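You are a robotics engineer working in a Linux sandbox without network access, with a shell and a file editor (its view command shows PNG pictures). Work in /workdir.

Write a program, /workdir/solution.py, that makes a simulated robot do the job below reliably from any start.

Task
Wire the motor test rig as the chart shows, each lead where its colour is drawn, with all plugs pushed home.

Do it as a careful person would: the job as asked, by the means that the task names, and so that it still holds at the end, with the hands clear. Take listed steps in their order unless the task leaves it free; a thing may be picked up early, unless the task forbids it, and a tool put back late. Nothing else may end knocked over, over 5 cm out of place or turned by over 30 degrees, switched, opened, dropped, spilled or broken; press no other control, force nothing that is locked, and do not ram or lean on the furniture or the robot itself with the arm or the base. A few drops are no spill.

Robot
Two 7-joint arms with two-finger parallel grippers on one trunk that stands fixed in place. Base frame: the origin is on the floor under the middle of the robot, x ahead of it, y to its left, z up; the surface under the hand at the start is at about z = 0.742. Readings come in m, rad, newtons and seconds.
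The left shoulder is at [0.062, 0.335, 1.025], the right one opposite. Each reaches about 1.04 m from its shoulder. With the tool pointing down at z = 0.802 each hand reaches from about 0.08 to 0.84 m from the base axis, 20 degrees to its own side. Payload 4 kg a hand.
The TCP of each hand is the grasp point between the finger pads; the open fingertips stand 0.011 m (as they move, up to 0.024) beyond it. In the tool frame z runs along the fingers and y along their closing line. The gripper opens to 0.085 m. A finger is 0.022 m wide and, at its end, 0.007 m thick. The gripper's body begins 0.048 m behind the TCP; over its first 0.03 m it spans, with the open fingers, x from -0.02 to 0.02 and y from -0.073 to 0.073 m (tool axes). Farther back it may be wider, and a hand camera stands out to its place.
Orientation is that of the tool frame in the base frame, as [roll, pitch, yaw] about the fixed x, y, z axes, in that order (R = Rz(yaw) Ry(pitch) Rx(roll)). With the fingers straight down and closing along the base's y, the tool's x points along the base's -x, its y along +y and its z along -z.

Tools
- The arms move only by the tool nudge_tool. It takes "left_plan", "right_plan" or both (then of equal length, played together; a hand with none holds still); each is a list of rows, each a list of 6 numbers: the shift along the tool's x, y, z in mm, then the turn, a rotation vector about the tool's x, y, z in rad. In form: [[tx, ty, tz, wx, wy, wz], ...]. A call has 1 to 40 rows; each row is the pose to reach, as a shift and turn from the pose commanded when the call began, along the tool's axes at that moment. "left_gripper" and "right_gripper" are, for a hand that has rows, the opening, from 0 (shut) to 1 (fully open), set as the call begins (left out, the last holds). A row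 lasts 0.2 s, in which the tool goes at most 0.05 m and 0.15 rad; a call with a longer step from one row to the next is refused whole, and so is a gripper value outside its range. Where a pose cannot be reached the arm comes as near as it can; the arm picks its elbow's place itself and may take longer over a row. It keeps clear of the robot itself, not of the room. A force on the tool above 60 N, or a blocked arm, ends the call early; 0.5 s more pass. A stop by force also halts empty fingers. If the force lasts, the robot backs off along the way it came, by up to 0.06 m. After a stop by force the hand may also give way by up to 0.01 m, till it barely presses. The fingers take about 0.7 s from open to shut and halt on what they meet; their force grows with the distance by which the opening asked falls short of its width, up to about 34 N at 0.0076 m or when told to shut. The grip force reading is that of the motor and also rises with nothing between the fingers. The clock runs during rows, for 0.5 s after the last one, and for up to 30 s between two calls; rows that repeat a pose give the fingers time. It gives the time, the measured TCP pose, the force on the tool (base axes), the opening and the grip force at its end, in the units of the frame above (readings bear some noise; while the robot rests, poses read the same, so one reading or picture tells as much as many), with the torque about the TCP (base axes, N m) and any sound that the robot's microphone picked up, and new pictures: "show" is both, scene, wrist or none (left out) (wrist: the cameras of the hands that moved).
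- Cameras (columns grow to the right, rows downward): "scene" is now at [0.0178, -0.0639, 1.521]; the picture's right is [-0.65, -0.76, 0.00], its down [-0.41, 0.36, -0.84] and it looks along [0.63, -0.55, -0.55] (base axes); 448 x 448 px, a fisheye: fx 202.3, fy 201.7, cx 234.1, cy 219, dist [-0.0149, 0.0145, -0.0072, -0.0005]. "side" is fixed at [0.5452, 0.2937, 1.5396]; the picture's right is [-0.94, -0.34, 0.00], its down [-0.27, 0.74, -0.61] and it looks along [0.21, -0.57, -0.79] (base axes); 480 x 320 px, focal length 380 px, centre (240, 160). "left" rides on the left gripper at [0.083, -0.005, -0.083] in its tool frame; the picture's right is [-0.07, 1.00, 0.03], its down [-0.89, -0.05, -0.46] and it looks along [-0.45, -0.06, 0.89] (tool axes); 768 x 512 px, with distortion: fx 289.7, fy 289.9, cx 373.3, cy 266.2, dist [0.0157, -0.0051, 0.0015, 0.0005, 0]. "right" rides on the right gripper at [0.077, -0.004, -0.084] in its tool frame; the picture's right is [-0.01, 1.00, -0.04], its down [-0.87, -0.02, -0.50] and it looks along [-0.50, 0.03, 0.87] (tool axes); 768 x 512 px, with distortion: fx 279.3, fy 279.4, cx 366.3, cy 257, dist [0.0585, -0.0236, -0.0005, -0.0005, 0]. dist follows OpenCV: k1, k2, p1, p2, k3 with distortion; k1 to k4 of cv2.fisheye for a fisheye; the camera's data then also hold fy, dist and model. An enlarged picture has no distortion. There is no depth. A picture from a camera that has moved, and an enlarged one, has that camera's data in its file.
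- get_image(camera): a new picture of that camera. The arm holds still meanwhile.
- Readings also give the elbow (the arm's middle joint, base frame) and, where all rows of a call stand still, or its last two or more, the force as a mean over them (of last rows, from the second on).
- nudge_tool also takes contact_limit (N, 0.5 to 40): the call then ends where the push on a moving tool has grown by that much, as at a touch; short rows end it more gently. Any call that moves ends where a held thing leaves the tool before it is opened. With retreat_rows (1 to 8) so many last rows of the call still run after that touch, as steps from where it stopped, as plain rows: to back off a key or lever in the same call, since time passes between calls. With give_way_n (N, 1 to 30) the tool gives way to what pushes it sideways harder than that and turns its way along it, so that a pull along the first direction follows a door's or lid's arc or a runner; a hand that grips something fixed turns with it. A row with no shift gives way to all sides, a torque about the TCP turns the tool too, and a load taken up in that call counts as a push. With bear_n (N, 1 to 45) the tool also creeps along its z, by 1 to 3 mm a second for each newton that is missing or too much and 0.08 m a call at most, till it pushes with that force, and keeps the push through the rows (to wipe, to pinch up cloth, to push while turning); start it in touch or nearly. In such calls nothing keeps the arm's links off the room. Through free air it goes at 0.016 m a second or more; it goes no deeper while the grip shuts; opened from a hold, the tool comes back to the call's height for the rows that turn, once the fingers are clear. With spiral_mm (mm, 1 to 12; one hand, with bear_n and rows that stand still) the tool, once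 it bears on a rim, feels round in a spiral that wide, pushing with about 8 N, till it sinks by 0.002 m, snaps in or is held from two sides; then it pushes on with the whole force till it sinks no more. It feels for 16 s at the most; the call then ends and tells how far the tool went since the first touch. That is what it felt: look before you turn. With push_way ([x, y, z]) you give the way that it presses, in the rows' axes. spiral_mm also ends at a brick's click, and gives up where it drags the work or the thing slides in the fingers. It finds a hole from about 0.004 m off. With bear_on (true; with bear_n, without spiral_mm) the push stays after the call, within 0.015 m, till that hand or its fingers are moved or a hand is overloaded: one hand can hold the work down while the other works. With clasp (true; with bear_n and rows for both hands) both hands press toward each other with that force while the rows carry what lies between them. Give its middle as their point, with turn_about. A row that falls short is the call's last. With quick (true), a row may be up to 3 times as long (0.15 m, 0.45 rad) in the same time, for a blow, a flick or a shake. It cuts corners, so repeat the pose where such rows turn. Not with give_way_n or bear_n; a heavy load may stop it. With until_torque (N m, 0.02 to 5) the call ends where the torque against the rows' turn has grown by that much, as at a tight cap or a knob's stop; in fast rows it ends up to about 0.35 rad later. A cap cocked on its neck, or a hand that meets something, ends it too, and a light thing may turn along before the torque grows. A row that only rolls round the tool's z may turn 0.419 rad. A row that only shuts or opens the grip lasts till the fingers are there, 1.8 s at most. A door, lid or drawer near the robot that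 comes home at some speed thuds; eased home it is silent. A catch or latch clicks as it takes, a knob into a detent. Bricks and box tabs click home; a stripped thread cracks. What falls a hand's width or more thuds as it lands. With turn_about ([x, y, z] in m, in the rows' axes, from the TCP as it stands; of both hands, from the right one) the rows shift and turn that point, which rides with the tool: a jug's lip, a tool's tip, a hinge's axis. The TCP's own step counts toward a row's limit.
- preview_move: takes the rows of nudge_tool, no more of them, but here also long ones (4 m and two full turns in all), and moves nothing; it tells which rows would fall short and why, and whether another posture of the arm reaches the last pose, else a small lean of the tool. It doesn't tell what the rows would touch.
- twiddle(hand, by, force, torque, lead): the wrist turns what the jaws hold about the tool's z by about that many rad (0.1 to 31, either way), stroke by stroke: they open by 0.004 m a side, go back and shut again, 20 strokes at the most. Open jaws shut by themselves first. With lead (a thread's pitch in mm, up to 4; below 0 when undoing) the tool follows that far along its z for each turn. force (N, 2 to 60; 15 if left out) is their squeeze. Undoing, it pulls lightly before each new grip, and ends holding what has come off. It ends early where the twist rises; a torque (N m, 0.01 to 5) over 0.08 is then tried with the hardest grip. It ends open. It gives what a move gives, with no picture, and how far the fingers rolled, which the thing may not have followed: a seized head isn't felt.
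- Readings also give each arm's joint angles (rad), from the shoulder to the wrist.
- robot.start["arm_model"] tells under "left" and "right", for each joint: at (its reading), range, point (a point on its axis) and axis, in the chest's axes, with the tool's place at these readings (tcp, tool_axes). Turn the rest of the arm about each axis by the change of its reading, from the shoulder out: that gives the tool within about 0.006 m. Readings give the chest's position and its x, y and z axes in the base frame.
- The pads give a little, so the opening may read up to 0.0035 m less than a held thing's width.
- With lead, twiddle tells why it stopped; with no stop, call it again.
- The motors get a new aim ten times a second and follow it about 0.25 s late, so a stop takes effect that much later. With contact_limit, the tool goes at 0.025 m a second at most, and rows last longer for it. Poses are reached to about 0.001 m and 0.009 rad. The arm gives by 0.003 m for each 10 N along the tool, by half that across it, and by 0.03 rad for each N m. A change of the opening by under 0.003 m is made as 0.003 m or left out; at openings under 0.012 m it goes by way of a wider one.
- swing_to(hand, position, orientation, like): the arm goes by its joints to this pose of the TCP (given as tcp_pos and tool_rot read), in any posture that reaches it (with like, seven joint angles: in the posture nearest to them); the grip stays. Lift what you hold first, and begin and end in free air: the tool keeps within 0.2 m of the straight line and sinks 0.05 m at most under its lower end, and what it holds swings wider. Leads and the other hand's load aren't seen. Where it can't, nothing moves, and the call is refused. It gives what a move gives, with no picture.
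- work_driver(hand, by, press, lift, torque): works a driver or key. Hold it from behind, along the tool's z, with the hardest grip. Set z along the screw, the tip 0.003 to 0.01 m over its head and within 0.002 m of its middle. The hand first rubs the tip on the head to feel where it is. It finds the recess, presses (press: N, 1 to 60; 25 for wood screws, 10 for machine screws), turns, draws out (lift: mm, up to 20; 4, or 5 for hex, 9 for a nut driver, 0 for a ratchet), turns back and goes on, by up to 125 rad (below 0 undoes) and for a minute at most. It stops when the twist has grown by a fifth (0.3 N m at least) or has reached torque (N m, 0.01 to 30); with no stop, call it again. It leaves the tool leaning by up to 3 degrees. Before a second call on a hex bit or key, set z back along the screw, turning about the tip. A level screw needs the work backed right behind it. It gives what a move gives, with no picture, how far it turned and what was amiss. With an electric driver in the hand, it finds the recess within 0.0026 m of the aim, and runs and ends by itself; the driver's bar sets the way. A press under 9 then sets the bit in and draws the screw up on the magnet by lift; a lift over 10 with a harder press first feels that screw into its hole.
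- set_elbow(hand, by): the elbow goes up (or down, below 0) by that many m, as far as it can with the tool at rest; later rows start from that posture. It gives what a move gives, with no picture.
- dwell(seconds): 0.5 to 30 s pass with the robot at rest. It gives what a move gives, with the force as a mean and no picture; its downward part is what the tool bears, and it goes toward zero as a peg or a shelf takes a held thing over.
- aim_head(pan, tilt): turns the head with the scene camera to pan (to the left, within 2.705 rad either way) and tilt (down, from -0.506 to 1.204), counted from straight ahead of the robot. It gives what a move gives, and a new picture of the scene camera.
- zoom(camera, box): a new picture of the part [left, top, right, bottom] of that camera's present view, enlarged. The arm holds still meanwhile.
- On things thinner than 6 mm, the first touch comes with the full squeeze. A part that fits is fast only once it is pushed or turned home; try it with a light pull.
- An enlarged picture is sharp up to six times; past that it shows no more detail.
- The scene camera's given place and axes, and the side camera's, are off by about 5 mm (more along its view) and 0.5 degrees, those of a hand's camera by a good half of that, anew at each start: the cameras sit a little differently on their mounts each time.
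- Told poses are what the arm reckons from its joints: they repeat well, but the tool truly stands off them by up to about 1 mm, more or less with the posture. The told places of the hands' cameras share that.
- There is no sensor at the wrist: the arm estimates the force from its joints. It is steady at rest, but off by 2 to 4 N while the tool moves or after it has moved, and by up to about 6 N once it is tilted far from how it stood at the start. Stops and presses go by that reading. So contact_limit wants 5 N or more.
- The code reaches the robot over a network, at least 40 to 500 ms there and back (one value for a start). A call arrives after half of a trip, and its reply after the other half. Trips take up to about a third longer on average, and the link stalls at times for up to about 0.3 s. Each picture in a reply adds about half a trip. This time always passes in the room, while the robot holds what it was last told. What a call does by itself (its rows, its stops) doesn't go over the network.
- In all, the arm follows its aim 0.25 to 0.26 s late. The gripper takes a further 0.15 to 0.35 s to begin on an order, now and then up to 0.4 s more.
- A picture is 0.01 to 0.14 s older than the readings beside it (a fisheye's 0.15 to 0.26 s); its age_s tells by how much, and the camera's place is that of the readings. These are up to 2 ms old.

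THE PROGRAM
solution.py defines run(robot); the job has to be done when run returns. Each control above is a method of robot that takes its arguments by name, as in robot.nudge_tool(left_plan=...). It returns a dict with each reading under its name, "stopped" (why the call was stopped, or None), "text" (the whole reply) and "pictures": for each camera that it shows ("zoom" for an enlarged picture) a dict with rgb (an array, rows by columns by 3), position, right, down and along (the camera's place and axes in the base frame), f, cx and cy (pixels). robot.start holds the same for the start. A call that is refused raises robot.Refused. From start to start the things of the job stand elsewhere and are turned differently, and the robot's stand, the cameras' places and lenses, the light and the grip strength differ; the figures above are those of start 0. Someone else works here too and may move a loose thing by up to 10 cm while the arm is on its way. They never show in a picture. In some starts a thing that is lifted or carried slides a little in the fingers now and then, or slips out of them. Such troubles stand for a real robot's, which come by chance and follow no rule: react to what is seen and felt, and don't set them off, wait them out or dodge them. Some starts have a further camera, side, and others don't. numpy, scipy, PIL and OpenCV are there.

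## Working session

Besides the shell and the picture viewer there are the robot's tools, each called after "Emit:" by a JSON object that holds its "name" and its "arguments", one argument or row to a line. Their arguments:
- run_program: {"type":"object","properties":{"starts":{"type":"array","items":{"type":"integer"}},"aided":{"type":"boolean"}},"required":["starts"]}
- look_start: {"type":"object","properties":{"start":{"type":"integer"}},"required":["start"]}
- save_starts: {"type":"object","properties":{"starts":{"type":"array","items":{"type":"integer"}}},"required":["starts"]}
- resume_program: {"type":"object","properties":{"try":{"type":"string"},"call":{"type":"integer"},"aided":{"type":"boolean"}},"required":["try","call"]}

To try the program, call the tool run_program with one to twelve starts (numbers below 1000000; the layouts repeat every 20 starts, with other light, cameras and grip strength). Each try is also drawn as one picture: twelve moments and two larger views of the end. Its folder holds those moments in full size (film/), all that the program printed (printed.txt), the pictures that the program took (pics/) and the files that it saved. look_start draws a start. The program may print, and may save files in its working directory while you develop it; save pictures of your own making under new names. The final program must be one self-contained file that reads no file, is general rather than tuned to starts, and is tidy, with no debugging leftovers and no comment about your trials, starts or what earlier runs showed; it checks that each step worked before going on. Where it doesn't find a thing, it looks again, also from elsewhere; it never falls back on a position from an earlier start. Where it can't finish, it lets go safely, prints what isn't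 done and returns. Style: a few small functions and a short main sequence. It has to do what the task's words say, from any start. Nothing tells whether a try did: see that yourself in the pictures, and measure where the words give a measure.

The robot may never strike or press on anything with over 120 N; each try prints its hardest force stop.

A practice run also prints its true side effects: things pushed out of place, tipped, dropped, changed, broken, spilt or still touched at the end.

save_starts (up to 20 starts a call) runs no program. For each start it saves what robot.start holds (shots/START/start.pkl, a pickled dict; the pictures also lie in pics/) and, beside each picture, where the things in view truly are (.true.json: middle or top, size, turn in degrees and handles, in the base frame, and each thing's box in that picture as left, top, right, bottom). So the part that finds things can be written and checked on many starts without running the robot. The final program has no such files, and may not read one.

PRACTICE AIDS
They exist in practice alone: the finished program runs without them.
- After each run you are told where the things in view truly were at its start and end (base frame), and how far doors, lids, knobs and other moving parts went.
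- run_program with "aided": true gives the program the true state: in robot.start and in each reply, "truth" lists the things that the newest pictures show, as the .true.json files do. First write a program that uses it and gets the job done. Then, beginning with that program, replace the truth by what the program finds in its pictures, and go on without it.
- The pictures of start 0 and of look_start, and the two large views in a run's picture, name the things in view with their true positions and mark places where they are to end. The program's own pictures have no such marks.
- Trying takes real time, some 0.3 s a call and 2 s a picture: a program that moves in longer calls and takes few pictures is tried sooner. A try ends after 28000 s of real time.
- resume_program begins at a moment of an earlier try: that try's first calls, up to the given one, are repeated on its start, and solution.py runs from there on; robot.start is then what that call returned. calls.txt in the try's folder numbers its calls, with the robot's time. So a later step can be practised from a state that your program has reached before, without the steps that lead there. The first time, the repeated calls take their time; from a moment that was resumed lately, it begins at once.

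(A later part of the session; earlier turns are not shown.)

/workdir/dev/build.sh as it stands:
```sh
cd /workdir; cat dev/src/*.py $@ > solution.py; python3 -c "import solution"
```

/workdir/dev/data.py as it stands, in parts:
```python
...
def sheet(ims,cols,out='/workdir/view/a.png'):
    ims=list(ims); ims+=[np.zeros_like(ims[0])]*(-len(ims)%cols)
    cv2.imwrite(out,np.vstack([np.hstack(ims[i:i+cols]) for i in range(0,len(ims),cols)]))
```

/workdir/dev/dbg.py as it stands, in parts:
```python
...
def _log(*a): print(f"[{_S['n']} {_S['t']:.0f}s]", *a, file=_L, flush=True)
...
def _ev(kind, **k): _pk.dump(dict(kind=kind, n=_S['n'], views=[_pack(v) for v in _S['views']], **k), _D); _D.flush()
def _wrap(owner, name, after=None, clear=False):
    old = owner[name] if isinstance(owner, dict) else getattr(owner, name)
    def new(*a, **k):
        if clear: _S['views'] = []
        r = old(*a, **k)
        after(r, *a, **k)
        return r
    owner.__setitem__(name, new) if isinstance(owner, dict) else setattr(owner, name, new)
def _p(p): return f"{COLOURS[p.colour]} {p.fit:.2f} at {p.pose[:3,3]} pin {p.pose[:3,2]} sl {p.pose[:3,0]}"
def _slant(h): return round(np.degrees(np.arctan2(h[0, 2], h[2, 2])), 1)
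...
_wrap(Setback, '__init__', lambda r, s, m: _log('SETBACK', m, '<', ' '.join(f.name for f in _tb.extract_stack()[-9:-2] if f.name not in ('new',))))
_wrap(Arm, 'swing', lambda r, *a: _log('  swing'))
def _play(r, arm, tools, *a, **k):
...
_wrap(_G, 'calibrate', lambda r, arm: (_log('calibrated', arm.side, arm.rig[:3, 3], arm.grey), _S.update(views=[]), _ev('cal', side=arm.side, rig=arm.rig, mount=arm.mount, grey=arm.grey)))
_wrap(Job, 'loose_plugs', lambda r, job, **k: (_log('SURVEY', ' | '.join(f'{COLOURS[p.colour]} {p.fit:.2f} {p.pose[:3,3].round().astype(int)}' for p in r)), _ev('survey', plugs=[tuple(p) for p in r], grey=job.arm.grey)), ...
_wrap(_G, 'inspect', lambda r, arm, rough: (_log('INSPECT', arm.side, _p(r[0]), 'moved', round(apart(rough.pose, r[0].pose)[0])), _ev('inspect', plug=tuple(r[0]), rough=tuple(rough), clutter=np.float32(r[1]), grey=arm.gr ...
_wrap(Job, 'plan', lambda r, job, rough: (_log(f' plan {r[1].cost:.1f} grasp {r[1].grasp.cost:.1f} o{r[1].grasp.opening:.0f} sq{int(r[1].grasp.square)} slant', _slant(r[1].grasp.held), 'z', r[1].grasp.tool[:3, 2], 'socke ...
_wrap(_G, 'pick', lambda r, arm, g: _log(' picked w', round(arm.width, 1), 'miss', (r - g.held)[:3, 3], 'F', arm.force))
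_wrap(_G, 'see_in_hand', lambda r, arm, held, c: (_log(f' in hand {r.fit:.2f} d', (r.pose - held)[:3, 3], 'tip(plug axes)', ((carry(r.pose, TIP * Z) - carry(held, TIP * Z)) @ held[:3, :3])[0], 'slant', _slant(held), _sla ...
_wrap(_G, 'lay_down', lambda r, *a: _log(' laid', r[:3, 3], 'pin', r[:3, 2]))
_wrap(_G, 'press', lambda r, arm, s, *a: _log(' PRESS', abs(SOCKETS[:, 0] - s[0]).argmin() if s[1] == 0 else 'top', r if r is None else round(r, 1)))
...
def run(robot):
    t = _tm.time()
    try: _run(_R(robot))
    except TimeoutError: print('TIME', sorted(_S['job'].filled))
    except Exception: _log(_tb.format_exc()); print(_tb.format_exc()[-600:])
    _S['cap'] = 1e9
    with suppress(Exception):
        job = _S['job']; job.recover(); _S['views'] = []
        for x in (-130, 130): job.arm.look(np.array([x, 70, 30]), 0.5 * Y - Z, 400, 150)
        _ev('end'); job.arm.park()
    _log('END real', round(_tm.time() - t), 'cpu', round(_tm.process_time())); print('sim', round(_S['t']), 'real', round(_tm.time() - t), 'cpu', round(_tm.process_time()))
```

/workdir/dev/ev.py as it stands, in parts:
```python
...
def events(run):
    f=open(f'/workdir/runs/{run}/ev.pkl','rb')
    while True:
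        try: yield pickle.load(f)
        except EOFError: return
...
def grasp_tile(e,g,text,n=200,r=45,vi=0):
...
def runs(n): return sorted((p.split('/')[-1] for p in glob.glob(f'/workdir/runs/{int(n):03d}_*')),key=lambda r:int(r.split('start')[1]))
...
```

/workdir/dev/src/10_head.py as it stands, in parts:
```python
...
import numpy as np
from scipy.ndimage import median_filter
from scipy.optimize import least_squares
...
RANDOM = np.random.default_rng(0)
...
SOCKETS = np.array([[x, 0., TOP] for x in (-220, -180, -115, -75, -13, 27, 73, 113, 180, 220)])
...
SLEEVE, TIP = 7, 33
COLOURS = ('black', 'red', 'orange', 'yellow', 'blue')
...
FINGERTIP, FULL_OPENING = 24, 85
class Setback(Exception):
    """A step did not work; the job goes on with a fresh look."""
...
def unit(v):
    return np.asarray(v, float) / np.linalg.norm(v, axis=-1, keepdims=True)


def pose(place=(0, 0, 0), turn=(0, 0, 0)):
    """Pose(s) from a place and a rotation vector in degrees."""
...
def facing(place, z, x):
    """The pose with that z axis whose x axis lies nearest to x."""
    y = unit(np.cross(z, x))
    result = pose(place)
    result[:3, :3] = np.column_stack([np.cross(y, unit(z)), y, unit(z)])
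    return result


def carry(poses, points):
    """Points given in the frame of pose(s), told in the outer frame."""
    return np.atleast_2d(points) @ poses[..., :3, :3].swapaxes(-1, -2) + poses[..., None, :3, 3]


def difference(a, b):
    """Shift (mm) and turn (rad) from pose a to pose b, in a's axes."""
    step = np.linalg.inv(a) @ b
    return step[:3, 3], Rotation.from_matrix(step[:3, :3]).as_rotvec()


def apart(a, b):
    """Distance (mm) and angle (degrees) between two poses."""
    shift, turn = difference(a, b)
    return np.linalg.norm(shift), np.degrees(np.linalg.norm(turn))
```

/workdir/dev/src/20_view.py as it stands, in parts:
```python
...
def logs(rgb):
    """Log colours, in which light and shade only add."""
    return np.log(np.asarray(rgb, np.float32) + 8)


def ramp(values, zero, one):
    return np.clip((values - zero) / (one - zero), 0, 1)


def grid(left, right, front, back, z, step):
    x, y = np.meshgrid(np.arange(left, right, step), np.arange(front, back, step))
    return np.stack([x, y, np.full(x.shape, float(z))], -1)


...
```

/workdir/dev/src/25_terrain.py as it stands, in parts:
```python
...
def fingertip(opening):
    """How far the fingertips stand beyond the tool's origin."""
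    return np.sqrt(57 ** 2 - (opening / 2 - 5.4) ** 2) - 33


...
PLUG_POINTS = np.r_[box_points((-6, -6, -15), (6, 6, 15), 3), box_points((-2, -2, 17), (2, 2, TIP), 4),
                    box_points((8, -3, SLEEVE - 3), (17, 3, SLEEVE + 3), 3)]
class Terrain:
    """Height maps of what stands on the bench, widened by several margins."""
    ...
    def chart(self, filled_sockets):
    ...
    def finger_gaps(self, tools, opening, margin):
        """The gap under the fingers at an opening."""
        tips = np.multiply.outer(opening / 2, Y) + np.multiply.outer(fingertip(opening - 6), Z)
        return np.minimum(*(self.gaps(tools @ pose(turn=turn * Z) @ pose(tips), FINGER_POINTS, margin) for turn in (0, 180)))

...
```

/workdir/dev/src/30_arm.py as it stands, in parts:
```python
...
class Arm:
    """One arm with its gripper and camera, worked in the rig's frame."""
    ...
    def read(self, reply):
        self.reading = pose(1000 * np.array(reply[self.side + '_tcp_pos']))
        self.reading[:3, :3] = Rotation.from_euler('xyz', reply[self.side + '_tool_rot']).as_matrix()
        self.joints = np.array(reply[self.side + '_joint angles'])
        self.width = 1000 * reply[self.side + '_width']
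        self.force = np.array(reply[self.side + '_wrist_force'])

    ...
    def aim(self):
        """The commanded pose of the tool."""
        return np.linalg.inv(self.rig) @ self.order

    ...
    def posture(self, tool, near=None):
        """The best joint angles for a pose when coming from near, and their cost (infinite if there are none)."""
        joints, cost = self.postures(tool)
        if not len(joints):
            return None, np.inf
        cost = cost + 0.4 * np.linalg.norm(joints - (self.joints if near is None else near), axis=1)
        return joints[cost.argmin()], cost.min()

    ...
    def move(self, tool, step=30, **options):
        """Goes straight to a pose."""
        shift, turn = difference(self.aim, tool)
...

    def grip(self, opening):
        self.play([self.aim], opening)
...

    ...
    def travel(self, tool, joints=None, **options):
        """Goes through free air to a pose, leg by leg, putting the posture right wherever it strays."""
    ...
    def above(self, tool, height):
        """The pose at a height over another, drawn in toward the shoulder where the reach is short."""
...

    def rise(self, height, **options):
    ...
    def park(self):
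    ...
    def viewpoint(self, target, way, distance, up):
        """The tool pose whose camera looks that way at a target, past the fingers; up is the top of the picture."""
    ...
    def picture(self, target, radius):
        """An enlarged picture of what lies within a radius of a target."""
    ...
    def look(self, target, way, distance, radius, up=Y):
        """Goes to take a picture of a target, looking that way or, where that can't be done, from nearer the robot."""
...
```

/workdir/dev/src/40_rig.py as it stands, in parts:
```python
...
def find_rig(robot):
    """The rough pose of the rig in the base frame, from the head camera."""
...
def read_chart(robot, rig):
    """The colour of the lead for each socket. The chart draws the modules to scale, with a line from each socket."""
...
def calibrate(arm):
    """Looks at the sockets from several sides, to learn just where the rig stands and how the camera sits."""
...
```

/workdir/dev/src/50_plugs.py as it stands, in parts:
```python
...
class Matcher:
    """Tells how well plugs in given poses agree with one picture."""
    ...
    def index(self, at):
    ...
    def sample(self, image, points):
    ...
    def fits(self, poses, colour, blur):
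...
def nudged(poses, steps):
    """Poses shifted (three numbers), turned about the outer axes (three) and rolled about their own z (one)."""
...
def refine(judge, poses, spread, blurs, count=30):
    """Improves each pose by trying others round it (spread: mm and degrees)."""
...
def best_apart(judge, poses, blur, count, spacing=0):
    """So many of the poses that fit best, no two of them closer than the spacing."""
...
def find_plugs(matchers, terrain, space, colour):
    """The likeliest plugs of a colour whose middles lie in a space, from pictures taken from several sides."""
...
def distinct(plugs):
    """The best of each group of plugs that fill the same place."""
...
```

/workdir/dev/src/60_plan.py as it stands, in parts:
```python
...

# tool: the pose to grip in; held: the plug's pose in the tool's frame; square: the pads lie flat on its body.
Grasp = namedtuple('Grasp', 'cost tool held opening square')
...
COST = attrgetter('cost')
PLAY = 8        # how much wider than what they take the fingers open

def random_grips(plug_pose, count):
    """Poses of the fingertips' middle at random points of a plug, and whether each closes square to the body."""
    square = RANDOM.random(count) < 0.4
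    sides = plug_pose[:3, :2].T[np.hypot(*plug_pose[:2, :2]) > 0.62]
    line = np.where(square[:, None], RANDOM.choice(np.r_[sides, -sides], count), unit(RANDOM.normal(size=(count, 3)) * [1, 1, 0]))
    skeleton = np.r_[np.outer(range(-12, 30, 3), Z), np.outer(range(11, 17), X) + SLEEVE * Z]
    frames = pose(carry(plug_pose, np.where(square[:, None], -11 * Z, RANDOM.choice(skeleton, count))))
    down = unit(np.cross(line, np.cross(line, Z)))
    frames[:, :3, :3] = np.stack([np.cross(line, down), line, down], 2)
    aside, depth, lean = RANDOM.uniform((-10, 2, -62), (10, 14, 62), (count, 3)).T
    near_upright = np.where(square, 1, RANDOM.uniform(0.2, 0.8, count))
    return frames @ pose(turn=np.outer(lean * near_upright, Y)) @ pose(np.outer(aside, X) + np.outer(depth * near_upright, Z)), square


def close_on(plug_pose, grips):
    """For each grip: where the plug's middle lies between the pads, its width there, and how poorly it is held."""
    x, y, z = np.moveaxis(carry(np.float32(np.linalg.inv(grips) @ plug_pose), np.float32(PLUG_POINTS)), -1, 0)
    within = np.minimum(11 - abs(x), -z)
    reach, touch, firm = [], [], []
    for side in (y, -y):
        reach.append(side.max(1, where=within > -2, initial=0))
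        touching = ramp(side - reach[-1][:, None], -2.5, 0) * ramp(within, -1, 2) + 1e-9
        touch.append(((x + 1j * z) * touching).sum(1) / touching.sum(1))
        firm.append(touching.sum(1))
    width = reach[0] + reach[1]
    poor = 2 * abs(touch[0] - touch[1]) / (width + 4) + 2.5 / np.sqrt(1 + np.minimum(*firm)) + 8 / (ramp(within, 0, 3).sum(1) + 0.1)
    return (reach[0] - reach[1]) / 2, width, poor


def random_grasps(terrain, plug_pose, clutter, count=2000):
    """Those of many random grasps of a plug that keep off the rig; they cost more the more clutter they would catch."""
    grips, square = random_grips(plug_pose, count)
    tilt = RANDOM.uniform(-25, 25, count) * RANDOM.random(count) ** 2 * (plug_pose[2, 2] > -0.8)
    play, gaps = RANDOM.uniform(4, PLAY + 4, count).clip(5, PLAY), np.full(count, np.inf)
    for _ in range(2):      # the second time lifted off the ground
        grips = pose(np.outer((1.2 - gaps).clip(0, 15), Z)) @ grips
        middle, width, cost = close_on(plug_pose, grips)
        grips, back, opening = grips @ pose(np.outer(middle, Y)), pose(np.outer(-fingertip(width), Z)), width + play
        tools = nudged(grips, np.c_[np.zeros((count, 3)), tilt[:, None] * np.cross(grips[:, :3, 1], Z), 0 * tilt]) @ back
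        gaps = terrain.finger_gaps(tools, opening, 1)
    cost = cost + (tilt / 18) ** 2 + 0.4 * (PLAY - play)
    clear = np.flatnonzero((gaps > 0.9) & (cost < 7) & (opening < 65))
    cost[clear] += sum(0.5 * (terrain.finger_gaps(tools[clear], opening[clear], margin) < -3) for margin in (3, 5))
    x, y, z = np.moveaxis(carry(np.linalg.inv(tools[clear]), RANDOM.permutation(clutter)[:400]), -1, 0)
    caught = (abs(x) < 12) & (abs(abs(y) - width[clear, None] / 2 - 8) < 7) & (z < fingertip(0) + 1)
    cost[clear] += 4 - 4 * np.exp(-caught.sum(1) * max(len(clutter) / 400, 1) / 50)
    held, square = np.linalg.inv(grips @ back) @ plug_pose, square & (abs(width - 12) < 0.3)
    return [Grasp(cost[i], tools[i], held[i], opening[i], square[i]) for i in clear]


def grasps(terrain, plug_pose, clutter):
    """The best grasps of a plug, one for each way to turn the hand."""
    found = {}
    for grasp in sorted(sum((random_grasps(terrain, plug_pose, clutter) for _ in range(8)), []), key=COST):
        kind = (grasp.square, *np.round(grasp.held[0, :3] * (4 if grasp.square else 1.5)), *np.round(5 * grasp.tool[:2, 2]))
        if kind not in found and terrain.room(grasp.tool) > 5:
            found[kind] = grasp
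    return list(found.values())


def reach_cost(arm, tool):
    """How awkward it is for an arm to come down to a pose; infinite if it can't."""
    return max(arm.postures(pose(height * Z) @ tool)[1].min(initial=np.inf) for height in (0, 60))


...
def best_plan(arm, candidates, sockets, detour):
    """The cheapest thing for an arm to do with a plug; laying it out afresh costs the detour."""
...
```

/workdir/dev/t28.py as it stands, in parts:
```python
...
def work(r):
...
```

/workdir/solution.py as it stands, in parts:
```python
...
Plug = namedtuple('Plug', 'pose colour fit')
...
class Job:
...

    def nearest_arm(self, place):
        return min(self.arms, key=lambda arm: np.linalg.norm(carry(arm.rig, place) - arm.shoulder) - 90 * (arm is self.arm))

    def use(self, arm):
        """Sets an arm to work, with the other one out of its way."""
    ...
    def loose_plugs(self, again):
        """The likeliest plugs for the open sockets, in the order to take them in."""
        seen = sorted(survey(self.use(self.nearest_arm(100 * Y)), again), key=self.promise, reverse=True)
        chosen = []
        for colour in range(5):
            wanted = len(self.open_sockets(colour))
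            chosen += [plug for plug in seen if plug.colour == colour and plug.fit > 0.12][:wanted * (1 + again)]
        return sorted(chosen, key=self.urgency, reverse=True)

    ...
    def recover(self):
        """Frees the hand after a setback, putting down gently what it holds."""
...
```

View /workdir/view/a.png

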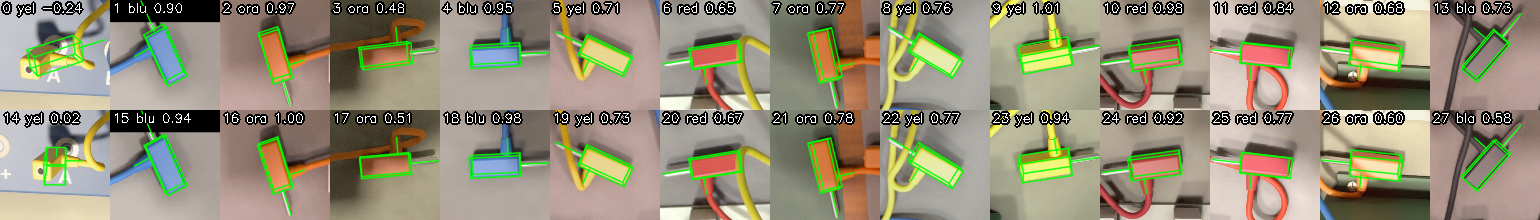

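```bash
cd /workdir/dev; cat > src/55_looking.py <<'E'
def look_round(arm, target, radius):
    """Matchers for pictures of a place from three sides; the third looks into the gap behind the rig if need be."""
    inward = arm.inward(target)
    aside, third = 0.4 * np.cross(inward, Z), (0.35 if target[1] - radius < 45 else -0.6) * inward
    return [Matcher(arm.look(target, way - Z, 190 + radius, radius), arm.grey, target) for way in (aside, third, -aside)]


def cord_points(matchers, plug_pose):
    """Points round a plug where all pictures show something thin in one of the leads' colours."""
    middle = plug_pose[:3, 3]
    space = np.concatenate([middle * [1, 1, 0] + grid(-50, 50, -50, 50, z, 2) for z in np.arange(3, middle[2] + 30, 3)])
    window = np.ones((int(7 * matchers[0].scale),) * 2)
    thin = [[matcher.sample(cv2.morphologyEx(mask, cv2.MORPH_TOPHAT, window), space) for mask in matcher.masks]
            for matcher in matchers]
    points = space[np.min(thin, 0).max(0) > 0.5]
    return points[(abs(carry(np.linalg.inv(plug_pose), points)) > [8, 8, 17]).any(1)]


def free_spot(arm, near):
    """A clear spot on the mat behind the rack, in easy reach of the arm and of a lead that comes from a place."""
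    target = np.array([np.clip(near[0], -150, 150), 205, 0])
    matcher = Matcher(arm.look(target, 0.2 * Y - Z, 280, 135), arm.grey, target)
    area = target + grid(-180, 180, -80, 90, 3, 2)
    free = np.pad(np.uint8(matcher.sample(matcher.masks.max(0), area) < 0.5), 1)
    room = 2 * cv2.distanceTransform(free, cv2.DIST_L2, 5)[1:-1, 1:-1]
    worth = np.minimum(room, 45) + 0.12 * area @ arm.inward(target) - 0.3 * np.linalg.norm(area - near, axis=2).clip(245)
    return area.reshape(-1, 3)[(worth - 99 * (area[..., 1] < 165)).argmax()]


def cord_across(arm, socket):
    """The way to push a cord that lies across a socket, or None where no sharp edge crosses a ring round it."""
    view = arm.look(SOCKETS[socket], -Z, 210, 30)
    spots = np.outer(np.arange(8.5, 11.1, 0.5), np.exp(1j * np.radians(range(0, 360, 2))))
    colours = np.float32(view.colours(SOCKETS[socket] + np.dstack([spots.real, spots.imag, 0 * spots.real])))
    colours = logs(colours + 0.3 * colours.max(2, keepdims=True))
    edges = spots[abs(correlate1d(colours, [1, 0, -3, 0, 3, 0, -1], axis=1, mode='wrap')).max(2) > 1]
    if len(edges) < 8:
        return None
    way = np.sqrt(-((edges - edges.mean()) ** 2).sum())
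    return unit([way.real, way.imag, 0]) * np.sign(((edges.mean() + 8j) / way).real)


E
sed -i 's/from scipy.ndimage import median_filter/from scipy.ndimage import correlate1d, median_filter/' src/10_head.py
python3 - <<'E'
s=open('src/60_plan.py').read()
a=s.index('def random_grips'); b=s.index('def close_on')
s=s[:a]+'''def random_grips(plug_pose, count):
    """Poses of the fingertips' middle at random points of a plug, and whether each closes square to its axis."""
    square = RANDOM.random(count) < 0.5
    across = (plug_pose @ pose(turn=np.outer(range(0, 360, 5), Z)))[:, :3, 0]
    line = np.where(square[:, None], RANDOM.choice(across[abs(across[:, 2]) < 0.45], count),
                    unit(unit(RANDOM.normal(size=(count, 3)) * [1, 1, 0]) + RANDOM.normal(0, 0.15, (count, 1)) * Z))
    skeleton = np.r_[np.outer(range(-12, 30, 3), Z), np.outer(range(11, 17), X) + SLEEVE * Z]
    frames = pose(carry(plug_pose, np.where(square[:, None], -11 * Z, RANDOM.choice(skeleton, count))))
    down = unit(np.cross(line, np.cross(line, Z)))
    frames[:, :3, :3] = np.stack([np.cross(line, down), line, down], 2)
    aside, depth, lean = RANDOM.uniform((-10, 2, -62), (10, 14, 62), (count, 3)).T
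    near_upright = np.where(square, 1, RANDOM.uniform(0.2, 0.8, count))
    return frames @ pose(turn=np.outer(lean * near_upright, Y)) @ pose(np.outer(aside, X) + np.outer(depth * near_upright, Z)), square


'''+s[b:]
a=s.index('def random_grasps'); b=s.index('def reach_cost')
s=s[:a]+'''def random_grasps(terrain, plug_pose, clutter, count=2000):
    """Those of many random grasps of a plug that keep off the rig; they cost more the more clutter they would catch."""
    grips, square = random_grips(plug_pose, count)
    play, gaps = RANDOM.uniform(4, PLAY + 4, count).clip(5, PLAY), np.full(count, np.inf)
    for _ in range(2):      # the second time lifted off the ground
        grips = pose(np.outer((1.2 - gaps).clip(0, 15), Z)) @ grips
        middle, width, cost = close_on(plug_pose, grips)
        grips, opening = grips @ pose(np.outer(middle, Y)), width + play
        tools = grips @ pose(np.outer(-fingertip(width), Z))
        gaps = terrain.finger_gaps(tools, opening, 1)
    cost = cost + 0.4 * (PLAY - play)
    clear = np.flatnonzero((gaps > 0.9) & (cost < 7) & (opening < 65))
    cost[clear] += sum(0.5 * (terrain.finger_gaps(tools[clear], opening[clear], margin) < -3) for margin in (3, 5))
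    x, y, z = np.moveaxis(carry(np.linalg.inv(tools[clear]), RANDOM.permutation(clutter)[:400]), -1, 0)
    caught = (abs(x) < 12) & (abs(abs(y) - width[clear, None] / 2 - 8) < 7) & (z < fingertip(0) + 1)
    cost[clear] += 4 - 4 * np.exp(-caught.sum(1) * max(len(clutter) / 400, 1) / 50)
    held = np.linalg.inv(tools) @ plug_pose
    skew = abs(held[:, 1, 2]) * np.hypot(held[:, 0, 2], held[:, 2, 2])        # only corners are pinched
    return [Grasp(cost[i] + 2 * skew[i], tools[i], held[i], opening[i], square[i] and abs(held[i, 1, 3]) < 0.3) for i in clear]


def grasps(terrain, plug_pose, clutter, failed):
    """The best grasps of a plug, one for each way to turn the hand. Those like the tool poses that failed cost more."""
    found = {}
    for grasp in sorted(sum((random_grasps(terrain, plug_pose, clutter) for _ in range(8)), []), key=COST):
        kind = (grasp.square, *np.round(grasp.held[0, :3] * (4 if grasp.square else 1.5)), *np.round(5 * grasp.tool[:2, 2]))
        if kind not in found and terrain.room(grasp.tool) > 5:
            alike = sum(apart(tool, grasp.tool)[0] < 20 and abs(tool[:3, 1] @ grasp.tool[:3, 1]) > 0.9 for tool in failed)
            found[kind] = grasp._replace(cost=grasp.cost + alike)
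    return list(found.values())


'''+s[b:]
s=s.replace("square: the pads lie flat on its body.","square: the pads hold its body square to its axis.")
open('src/60_plan.py','w').write(s)
E
cat > src/70_hands.py <<'E'
# ---------------------------------------------------------------- handling plugs

CARRY_HEIGHT = 125
SNAG = 14       # the pull (N) at which a carried lead counts as caught


def pick(arm, grasp):
    """Takes a plug and lifts it a little. Returns the pose that it should have in the hand."""
    arm.grip(grasp.opening)
    arm.travel(arm.above(grasp.tool, max(CARRY_HEIGHT, grasp.tool[2, 3] + 45)))
    arm.move(pose(30 * Z) @ grasp.tool)
    if arm.move(grasp.tool, step=4, contact_limit=8) and apart(arm.tool, grasp.tool)[0] > 4:
        raise Setback('something is in the way of the fingers')
    miss = difference(arm.tool, grasp.tool)[0] * [1, 0, 1]
    arm.grip(0)
    if arm.width < (6 if grasp.opening > 16 else 1.5):
        let_go(arm)
        raise Setback('the fingers missed the plug')
    standing = (grasp.tool @ grasp.held)[2, 2] < -0.9
    arm.move(pose(22 * Z) @ arm.aim, step=5, contact_limit=40 if standing else SNAG)
    return pose(miss) @ grasp.held


def see_in_hand(arm, held, colour):
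    """The pose in the tool's frame of a plug that is held by its body, as the hand's camera sees it."""
    view = arm.picture(carry(arm.tool @ held, 15 * Z)[0], 45)
    view.camera = np.linalg.inv(arm.tool) @ view.camera
    matcher = Matcher(view, arm.grey, held[:3, 3])

    def judge(poses, blur):
        shift, slant, roll = (np.linalg.norm(poses[:, :3, i] - held[:3, i], axis=1) for i in (3, 2, 1))
        doubt = np.log1p(shift ** 2 / 2 + (slant / 0.07) ** 2) + (roll / 0.6) ** 2 + poses[:, 1, 3] ** 2 / 3
        return matcher.fits(poses, colour, blur) - 0.05 * doubt

    starts = nudged(np.tile(held, (16, 1, 1)), RANDOM.normal(size=(16, 7)) * np.outer(range(16), (0.3, 0, 0.3, 0, 0.7, 0, 1.5)))
    best = best_apart(judge, refine(judge, starts, (1.5, 0.3, 1.5, 0, 4, 0, 6), (1.5, 1, 1, 0.7, 0.5, 0.3, 0.3, 0.2)), 0.5, 1)
    if not 9 < arm.width < 18 or matcher.fits(best, colour, 0.5)[0] < -0.2:
        raise Setback('the plug has slipped')
    return best[0]


def let_go(arm, play=PLAY):
    """Opens the fingers and draws them out from under any cord."""
    arm.grip(min(arm.width + play, FULL_OPENING))
    arm.move(pose(25 * Z) @ arm.aim, step=7)
    arm.move(pose(15 * Z) @ arm.aim @ pose(-30 * Z), step=10, opening=min(arm.width + 20, FULL_OPENING))
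    arm.rise(CARRY_HEIGHT + 15)


def laying_poses(arm, held, spot):
    """Tool poses that lay the held plug on a spot, and their costs: low where it lies flat and points away."""
    inward = arm.inward(spot)
    turn, lean, aside = np.transpose(list(product(range(0, 360, 20), range(-10, 51, 10), range(-40, 41, 10))))
    tools = pose(turn=np.outer(lean, np.cross(Z, inward)) + np.outer(aside, inward)) @ pose(turn=np.outer(turn, Z)) @ pose(turn=180 * X)
    tools[:, :3, 3] = spot - (tools @ held)[:, :3, 3]
    lift = 1.5 - np.minimum(arm.terrain.gaps(tools @ held, PLUG_POINTS, 1), arm.terrain.finger_gaps(tools, arm.width + PLAY, 3))
    tools[:, 2, 3] += lift
    pins = (tools @ held)[:, :3, 2]
    costs = lift / 4 + 1.5 * (pins @ inward + 1) ** 2 + 3 * abs(pins[:, 2]) + 99 * (arm.terrain.room(tools) < 8)
    return [(costs[i] + 0.8 * arm.posture(tools[i])[1] + 0.2 * reach_cost(arm, tools[i]), tools[i]) for i in np.argsort(costs)[:500]]


def lay_down(arm, held, spot):
    """Lays the held plug on a spot. Returns its pose there."""
    cost, tool = min(laying_poses(arm, held, spot), key=lambda choice: choice[0])
    if cost > 99:
        raise Setback('there is no way to lay the plug down')
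    arm.travel(arm.above(tool, 85), contact_limit=SNAG)
    if not arm.holding:
        raise Setback('the plug has left the fingers')
    arm.move(tool, step=5, contact_limit=8)
    laid = arm.tool @ held
    let_go(arm)
    return laid


def insert(arm, held, colour, seated):
    """Puts the held plug into a socket as far as it goes freely, feeling for the hole if need be, and lets go."""
    held = see_in_hand(arm, held, colour)
    arm.travel(pose(60 * Z) @ seated @ np.linalg.inv(held), contact_limit=SNAG)
    for width in (3, 5):
        arm.move(pose(34 * Z) @ seated @ np.linalg.inv(held), step=5, contact_limit=SNAG)
        held = see_in_hand(arm, held, colour)
        tool = seated @ np.linalg.inv(held)
        arm.move(pose(23 * Z) @ tool, step=4, contact_limit=8)
        arm.move(arm.aim @ np.linalg.inv(arm.tool) @ tool, step=1.5, contact_limit=7)
        if 10 < arm.tool[2, 3] - tool[2, 3] < 24:
            arm.play([arm.aim] * 3, bear_n=16, spiral_mm=width, push_way=(-arm.aim[2, :3]).tolist())
        if arm.tool[2, 3] - tool[2, 3] < 13:
            return let_go(arm, 5)
    arm.move(pose(60 * Z) @ tool, step=5, contact_limit=SNAG)
    raise Setback('the pin did not find the socket')


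def point_at(arm, place):
    """Brings the shut fingers over a place, as upright as they reach. Returns the pose in which they would touch it."""
    inward = arm.inward(place)
    tools = [facing(place, -Z - lean * inward, -inward) @ pose(-fingertip(0) * Z) for lean in (0, 0.1, 0.2, 0.3, 0.45)]
    tool = next((tool for tool in tools if reach_cost(arm, tool) < np.inf), tools[-1])
    arm.travel(arm.above(tool, CARRY_HEIGHT + (10 if arm.shut else 45)))
    if not arm.shut:
        arm.grip(0)
    if arm.holding:
        raise Setback('a cord is between the fingers')
    arm.move(pose(20 * Z) @ tool)
    return tool


def press(arm, place, force, rocking=0):
    """Presses on a place with the shut fingers. Returns how much higher it is than told: -inf if nothing is there.

    The arm strays outward as it presses, so the fingers rock inward, by so many mm, to keep a pin from binding.
    """
    tool, inward = point_at(arm, place), arm.inward(place)
    height = -np.inf
    if arm.move(pose(-8 * Z) @ tool, step=3, contact_limit=8):
        phases = np.linspace(0, np.pi, 4 + 4 * rocking)[:, None]
        path = rocking * (np.sin(0.8 * phases) * inward + 0.3 * np.sin(5 * phases) * np.cross(inward, Z))
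        arm.play(pose(path) @ arm.aim, bear_n=force, push_way=(-arm.aim[2, :3]).tolist())
        height = (place - carry(arm.tool, fingertip(0) * Z)[0]) @ arm.tool[:3, 2] - 5 * abs(arm.tool[:2, 2]).sum()
    arm.rise(CARRY_HEIGHT + 10)
    return height


def feel_height(arm):
    """Corrects the rig's height by touching its top beside the nearest sockets, until two touches agree."""
    heights = []
    for socket in sorted(SOCKETS, key=lambda socket: np.linalg.norm(carry(arm.rig, socket) - arm.shoulder))[:6]:
        height = press(arm, socket - 24 * Y, 10)
        if abs(height) < 2.5 and any(abs(height - other) < 1 for other in heights):
            arm.rig = arm.rig @ pose(height * Z)
            return
        heights.append(height)


def clear_socket(arm, socket):
    """Pushes cords off a socket. Returns whether there were any."""
    for sweeps in range(3):
        way = cord_across(arm, socket)
        if way is None:
            return sweeps > 0
        way = way * (-1) ** (sweeps // 2) * [17, 21, 0]
        tool = point_at(arm, SOCKETS[socket] - way + Z)
        tool = pose((1 - arm.terrain.finger_gaps(tool, 0, 1)).clip(0, 6) * Z) @ tool
        arm.move(tool, step=4, contact_limit=8)
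        arm.move(pose(2 * way) @ arm.aim, step=4, contact_limit=8)
        arm.rise(CARRY_HEIGHT + 10)
    return True


E
cat > src/80_job.py <<'E'
# ---------------------------------------------------------------- the job

class Job:
    """What is known of the work so far, and the arm that is at work."""

    def __init__(self, robot):
        self.robot, self.terrain = robot, Terrain()
        self.arms = [Arm(robot, side, self.terrain) for side in ('left', 'right')]
        self.arm = self.chart = None
        self.filled = set()         # sockets with their plug pushed home
        self.seen = []              # what may be loose plugs
        self.tried = []             # poses in which the tool has gripped, or of plugs that it could not grip

    def get_bearings(self):
        for arm in self.arms:
            arm.park()
        rig = find_rig(self.robot)
        self.chart = read_chart(self.robot, rig)
        for arm in self.arms:
            arm.rig = rig
        self.use(min(self.arms, key=lambda arm: np.linalg.norm(carry(rig, 100 * Y) - arm.shoulder)))
        for x in (-260, 0, 260):
            with suppress(Setback):
                self.scan(np.array([x, 150, 0]), 135, range(5))

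    def use(self, arm):
        """Sets an arm to work, with the other one out of its way."""
        if self.arm not in (None, arm):
            self.arm.park()
        self.arm = arm
        if arm.grey is None:
            calibrate(arm)
            feel_height(arm)

    def open_sockets(self, colour):
        return [socket for socket in range(10) if self.chart[socket] == colour and socket not in self.filled]

    def open_colours(self):
        """The leads that are not wired yet, most urgent first. Black is the hardest to find again."""
        def need(colour):
            return max((self.urgency(plug) for plug in self.seen if plug.colour == colour), default=0) + 0.2 * (colour == 0)
        return sorted(filter(self.open_sockets, range(5)), key=need, reverse=True)

    def promise(self, plug):
        """The fit of a plug, less for each try at its place."""
        return plug.fit * 0.7 ** sum(np.linalg.norm((tool - plug.pose)[:2, 3]) < 22 for tool in self.tried)

    def urgency(self, plug):
        """Sure plugs go first; of those, the ones that would be dragged, get covered or hold their lead back."""
        far = ramp(np.linalg.norm(SOCKETS[self.chart == plug.colour] - plug.pose[:3, 3], axis=1).min(), 200, 500)
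        return min(self.promise(plug), 0.5) + 0.3 * far + 0.07 * (plug.pose[1, 3] < 135) + 0.1 * (plug.pose[2, 2] < -0.9)

    def scan(self, target, radius, colours):
        """Renews what is known of the plugs round a place. Returns the pictures' matchers."""
        matchers = look_round(self.arm, target, radius)
        reach = radius * np.array([1.1, 0.85])
        self.seen = [plug for plug in self.seen if plug.colour not in colours or (abs(plug.pose[:2, 3] - target[:2]) > reach).any()]
        found = [plug for colour in colours for plug in find_plugs(matchers, self.terrain, self.terrain.space(target, *reach), colour)]
        found = distinct(plug for plug in found if plug.fit > 0.05 and not self.socket_under(plug) & self.filled)
        self.seen += found
        return matchers, found

    def socket_under(self, plug):
        return set(np.flatnonzero(np.linalg.norm(SOCKETS + 20 * Z - plug.pose[:3, 3], axis=1) < 13))

    def locate(self, colour):
        """Looks closely at a loose plug of a colour. Returns it, and points on the cords and plugs round it.

        Where none is known the bench is searched, and the longer that takes, the poorer a fit will do.
        """
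        middle = SOCKETS[self.chart == colour, 0].mean() + RANDOM.uniform(-30, 30)
        places = [(middle + x, y, 0) for y in (110, 250, -10) for x in (0, -250, 250, -500, 500) if abs(middle + x) < 400]
        for step, place in enumerate(places + places[:1]):
            least = 0.33 * 0.83 ** step
            for _ in range(3):
                likely = [plug for plug in self.seen if plug.colour == colour and self.promise(plug) > least]
                if likely:
                    matchers, found = self.scan(max(likely, key=self.urgency).pose[:3, 3], 62, self.open_colours())
                    for plug in sorted(found, key=self.urgency, reverse=True):
                        if plug.colour == colour and self.promise(plug) > least:
                            others = [carry(other.pose, PLUG_POINTS) for other in found if other is not plug and other.fit > 0.3]
                            return plug, np.concatenate([cord_points(matchers, plug.pose)] + others)
            with suppress(Setback):
                self.scan(np.array(place), 125, [colour])
        raise Setback(f'no {COLOURS[colour]} plug was found')

    def plan(self, colour):
        """Finds a plug and plans what to do with it, changing arms if the other one does much better."""
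        for change in (5, np.inf):
            plug, clutter = self.locate(colour)
            candidates = grasps(self.terrain, plug.pose, clutter, self.tried)
            sockets = [] if self.socket_under(plug) else self.open_sockets(colour)
            plans = {arm: best_plan(arm, candidates, sockets, 4 + len(self.tried) / 2) for arm in self.arms}
            arm = min(plans, key=lambda arm: min(plans[arm].cost, 99) + (0 if arm is self.arm else change))
            if arm is self.arm:
                break
            self.use(arm)
        if plans[arm].grasp is None:
            self.tried.append(plug.pose)
            raise Setback('the plug cannot be gripped where it lies')
        return plug, plans[arm]

    def advance(self, colour):
        """Puts a plug of a colour into its socket, or lays it where that can be done."""
        plug, plan = self.plan(colour)
        if plan.socket is not None and apart(plug.pose, plan.seated)[0] > 40 and clear_socket(self.arm, plan.socket):
            plug, plan = self.plan(colour)
        arm, sockets = self.arm, np.flatnonzero(self.chart == colour)
        anchor = next((SOCKETS[i] for i in sockets if i in self.filled), (SOCKETS[sockets].mean(0) + plug.pose[:3, 3]) / 2)
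        spot = free_spot(arm, anchor) if plan.socket is None else None
        self.tried.append(plan.grasp.tool)
        held = pick(arm, plan.grasp)
        with suppress(Setback):
            arm.rise(CARRY_HEIGHT, contact_limit=SNAG)
            if plan.socket is not None:
                insert(arm, held, colour, plan.seated)
                self.seen = [other for other in self.seen if other is not plug]
        if arm.holding:
            spot = np.array([np.clip(arm.tool[0, 3], -280, 280), 175, 0]) if spot is None else spot
            laid = Plug(lay_down(arm, held, spot), colour, 2)
            self.seen = [laid if other is plug else other for other in self.seen]
        elif plan.socket is not None:
            self.push_home(plan.socket)

    def push_home(self, socket):
        """Presses a socket's plug home and notes whether it is. One that stays proud has to come out again."""
        self.filled.discard(socket)
        for rocking in (3, 5, 4):
            proud = press(self.arm, SOCKETS[socket] + 30 * Z, 45, rocking)
            if proud < 2:
                break
        if proud >= 2:
            self.seen.append(Plug(facing(SOCKETS[socket] + (15 + proud) * Z, -Z, Y), self.chart[socket], 2))
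        elif proud > -4:
            self.filled.add(socket)
            self.tried = []
        self.terrain.chart(self.filled)

    def attempt(self, step, *arguments):
        """Does a step. After a setback it frees the hand, putting down gently what that holds."""
        try:
            return step(*arguments)
        except Setback:
            arm = self.arm
        with suppress(Setback):
            if arm.holding:
                drop = min(self.terrain.finger_gaps(arm.tool, arm.width + PLAY, 5), self.terrain.room(arm.tool))
                arm.move(pose(-max(drop - 6, 0) * Z) @ arm.aim, step=5, contact_limit=8)
                let_go(arm)
            arm.rise(CARRY_HEIGHT + 15)

    def wire(self, colour):
        for _ in range(8):
            if self.open_sockets(colour):
                self.attempt(self.advance, colour)


def run(robot):
    job = Job(robot)
    job.get_bearings()
    for _ in range(5):
        for colour in job.open_colours():
            job.wire(colour)
        for socket in range(10):
            job.attempt(job.push_home, socket)
        if not job.open_colours():
            break
    job.attempt(job.arm.park)
    print('filled', sorted(job.filled))
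E
python3 - <<'E'
s=open('dbg.py').read()
a=s.index("_wrap(Job, 'loose_plugs'"); b=s.index("_wrap(Job, 'plan'")
s=s[:a]+'''def _scan(r, job, target, radius, colours):
    if radius > 100: _log('SURVEY', target.round(), ' | '.join(f'{COLOURS[p.colour]} {p.fit:.2f} {p.pose[:3,3].round().astype(int)}' for p in r[1])); _ev('survey', plugs=[tuple(p) for p in r[1]], grey=job.arm.grey, target=target, colours=list(colours))
    else: _log('  scan', target.round(), ' | '.join(f'{COLOURS[p.colour]} {p.fit:.2f}' for p in r[1])); _ev('scan', plugs=[tuple(p) for p in r[1]], grey=job.arm.grey, target=target); _S['target'] = target
_wrap(Job, 'scan', _scan, True)
_wrap(Job, 'locate', lambda r, job, c: (_log('INSPECT', job.arm.side, _p(r[0]), 'moved', round(np.linalg.norm(_S['target'] - r[0].pose[:3, 3]))), _ev('inspect', plug=tuple(r[0]), rough=(pose(_S['target']), c, 1), clutter=np.float32(r[1]), grey=job.arm.grey, filled=job.filled)))
'''+s[b:]
a=s.index("_wrap(_G, 'see_in_hand'"); b=s.index("_wrap(_G, 'lay_down'")
s=s[:a]+'''_wrap(Matcher, 'fits', lambda r, *a: _S.update(fit=r[0]))
_wrap(_G, 'see_in_hand', lambda r, arm, held, c: (_log(f" in hand {_S['fit']:.2f} d", (r - held)[:3, 3], 'tip(plug axes)', ((carry(r, TIP * Z) - carry(held, TIP * Z)) @ held[:3, :3])[0], 'slant', _slant(held), _slant(r), 'w', round(arm.width, 1)), _ev('hand', plug=(r, c, _S['fit']), held=held, grey=arm.grey, tool=arm.tool)), True)
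'''+s[b:]
s=s.replace("_wrap(Arm, 'swing', lambda r, *a: _log('  swing'))","""_sw = Arm.swing
def _swing(arm, tool, joints): _log('  swing', np.round(apart(arm.tool, tool)), arm.joints - joints, 'hold' * int(arm.holding)); _sw(arm, tool, joints)
Arm.swing = _swing""")
s=s.replace("job.recover(); ","job.attempt(lambda: (_ for _ in ()).throw(Setback('end'))); ").replace("2200","2400")
open('dbg.py','w').write(s)
E
cd ..; sh dev/build.sh dev/dbg.py; cat dev/t15.py dev/t18.py
```

```text
from ev import *
import types,time
T=Terrain(); r=sys.argv[1]
n=int(r.split('start')[1])%20
robot=types.SimpleNamespace(start=pickle.load(open(f'/workdir/shots/{n}/start.pkl','rb')))
for e in events(r):
    if e['kind']=='cal': a=Arm(robot,e['side'],T); a.rig=e['rig']
    if e['kind']=='inspect' and e['n'] in eval(sys.argv[2]):
        P=e['plug'][0].copy(); P[2,3]=max(P[2,3],6); G=grasps(T,P,e['clutter']); print(e['n'],P[:3,3],P[:3,2],P[:3,0],len(e['clutter'])); k=0
        for g in G:
            sl=np.degrees(np.arctan2(g.held[0,2],g.held[2,2])).round()
            if g.square and -100<sl<-30 and k<9: k+=1; print('  ',round(g.cost,1),sl,g.tool[:3,2],round(g.opening),round(reach_cost(a,g.tool),1),min([round(p.cost,1) for p in insertions(a,g,[i for i,c in enumerate([0,1,1,2,0,2,3,4,3,4]) if c==e['plug'][1]])]+[99]))
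from ev import *
import types
T=[]
for r in runs(sys.argv[1]):
  prev=None
  for e in events(r):
    if e['kind']=='hand':
        if prev!='hand': held=e['held']; k=0
        k+=1
        if k<=2:
            v=unpack(e['views'][0]); a=types.SimpleNamespace(tool=np.eye(4),grey=e['grey'],picture=lambda *a:v)
            p=see_in_hand(a,held,e['plug'][1]); P=p.pose; sl=lambda h:np.degrees(np.arctan2(h[0,2],h[2,2]))
            T.append(crop(v,carry(P,12*Z)[0],[P],f"{r[9:]} {e['n']} f{p.fit:.2f} {sl(held):.0f}>{sl(P):.0f} {(P-held)[:3,3].round(1)}",260,36))
    prev=e['kind']
print(len(T)); sheet(T[:24],6)
```

```bash
cd /workdir/dev; python3 - <<'E'
s=open('src/80_job.py').read()
s=s.replace('''        matchers = look_round(self.arm, target, radius)
        reach = radius * np.array([1.1, 0.85])
        self.seen = [plug for plug in self.seen if plug.colour not in colours or (abs(plug.pose[:2, 3] - target[:2]) > reach).any()]
''','''        reach = radius * np.array([1.1, 0.85])
        self.seen = [plug for plug in self.seen if plug.colour not in colours or (abs(plug.pose[:2, 3] - target[:2]) > reach).any()]
        if self.arm.posture(self.arm.viewpoint(target, -Z - radius / 80 * self.arm.inward(target), 250, Y))[0] is None:
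            self.use(self.nearest_arm(target))
        matchers = look_round(self.arm, target, radius)
''')
s=s.replace('''        self.use(min(self.arms, key=lambda arm: np.linalg.norm(carry(rig, 100 * Y) - arm.shoulder)))
''','''        self.use(self.nearest_arm(100 * Y))
''')
s=s.replace('''    def use(self, arm):''','''    def nearest_arm(self, place):
        return min(self.arms, key=lambda arm: np.linalg.norm(carry(arm.rig, place) - arm.shoulder))

    def use(self, arm):''')
open('src/80_job.py','w').write(s)
E
cat > t14.py <<'E'
# offline planner on recorded inspections
from ev import *
import types,time
from collections import Counter
T=Terrain(); C=Counter(); S=[]; k=0; t0=time.time()
for r in runs(sys.argv[1]):
    robot=types.SimpleNamespace(start=pickle.load(open(f"/workdir/shots/{int(r.split('start')[1])%20}/start.pkl",'rb')))
    for e in events(r):
        if e['kind']=='cal': a=Arm(robot,e['side'],T); a.rig=e['rig']
        if e['kind']=='inspect': last=e
        if e['kind']=='plan':
            k+=1
            if k%int(sys.argv[2]): continue
            P,c,_=last['plug']; p=best_plan(a,grasps(T,P,last['clutter'],[]),[i for i,x in enumerate([0,1,1,2,0,2,3,4,3,4]) if x==c],4)
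            C[('mat' if P[1,3]>135 else 'gap','old',e['socket'] is not None,'new',p.socket is not None)]+=1
            if p.socket is None and p.grasp:
                a.joints=a.posture(p.grasp.tool)[0]; cost,tool=min(laying_poses(a,p.grasp.held,np.array([P[0,3]/2,175,0])),key=lambda x:x[0]); L=tool@p.grasp.held
                if len(sys.argv)>3: print(round(cost,1),L[2,3].round(),L[:3,2],tool[:3,2],round(apart(tool,p.grasp.tool)[1]))
                S.append(grasp_tile(last,p.grasp,f"{r[9:]} {P[0,3]:.0f},{P[1,3]:.0f},{P[2,3]:.0f} pz{P[2,2]:.1f} sz{P[2,0]:.1f}",170))
print(sorted(C.items()),time.time()-t0); sheet(S[:45],9)
E
python3 t14.py 13 3 v | tail -22
```

```text
7.2 18.0 [0.11 0.68 0.72] [-0.35  0.14 -0.92] 85
5.5 15.0 [-0.7   0.54  0.47] [-0.05  0.17 -0.98] 23
2.3 8.0 [-0.66  0.75  0.  ] [-0.17 -0.02 -0.98] 11
2.7 9.0 [-0.76  0.65  0.01] [-0.04  0.17 -0.98] 56
3.4 8.0 [-0.69  0.73 -0.02] [ 0.32  0.21 -0.92] 120
3.2 8.0 [ 0.4   0.92 -0.02] [-0.17 -0.04 -0.98] 87
3.1 8.0 [-0.95  0.31  0.04] [ 0.19 -0.15 -0.97] 53
2.3 8.0 [0.51 0.86 0.01] [-0. -0. -1.] 39
3.4 9.0 [0.2  0.98 0.  ] [-0.32 -0.11 -0.94] 175
2.4 8.0 [ 0.34  0.94 -0.  ] [ 0.17  0.02 -0.98] 50
2.7 9.0 [ 0.62  0.78 -0.04] [-0.17 -0.02 -0.98] 41
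2.4 8.0 [-0.66  0.76  0.02] [ 0. -0. -1.] 39
3.0 10.0 [0.63 0.78 0.05] [-0.17  0.18 -0.97] 55
3.1 9.0 [ 0.85  0.53 -0.01] [ 0.02  0.17 -0.98] 127
3.6 8.0 [ 1.   -0.02  0.03] [-0.16  0.18 -0.97] 21
2.4 8.0 [-0.78  0.62  0.01] [-0.17 -0.01 -0.98] 21
2.9 9.0 [0.35 0.94 0.03] [-0.22  0.11 -0.97] 49
3.0 8.0 [0.78 0.63 0.02] [-0.22  0.1  -0.97] 25
2.8 9.0 [ 0.34  0.94 -0.01] [-0.37  0.09 -0.92] 126
4.6 9.0 [ 1.    0.01 -0.06] [-0.5  -0.05 -0.87] 54
2.8 9.0 [0.52 0.85 0.07] [-0.22  0.1  -0.97] 25
[(('gap', 'old', False, 'new', False), 24), (('gap', 'old', False, 'new', True), 1), (('gap', 'old', True, 'new', False), 2), (('gap', 'old', True, 'new', True), 9), (('mat', 'old', False, 'new', False), 20), (('mat', 'old', False, 'new', True), 12), (('mat', 'old', True, 'new', False), 9), (('mat', 'old', True, 'new', True), 48)] 169.13480353355408
```

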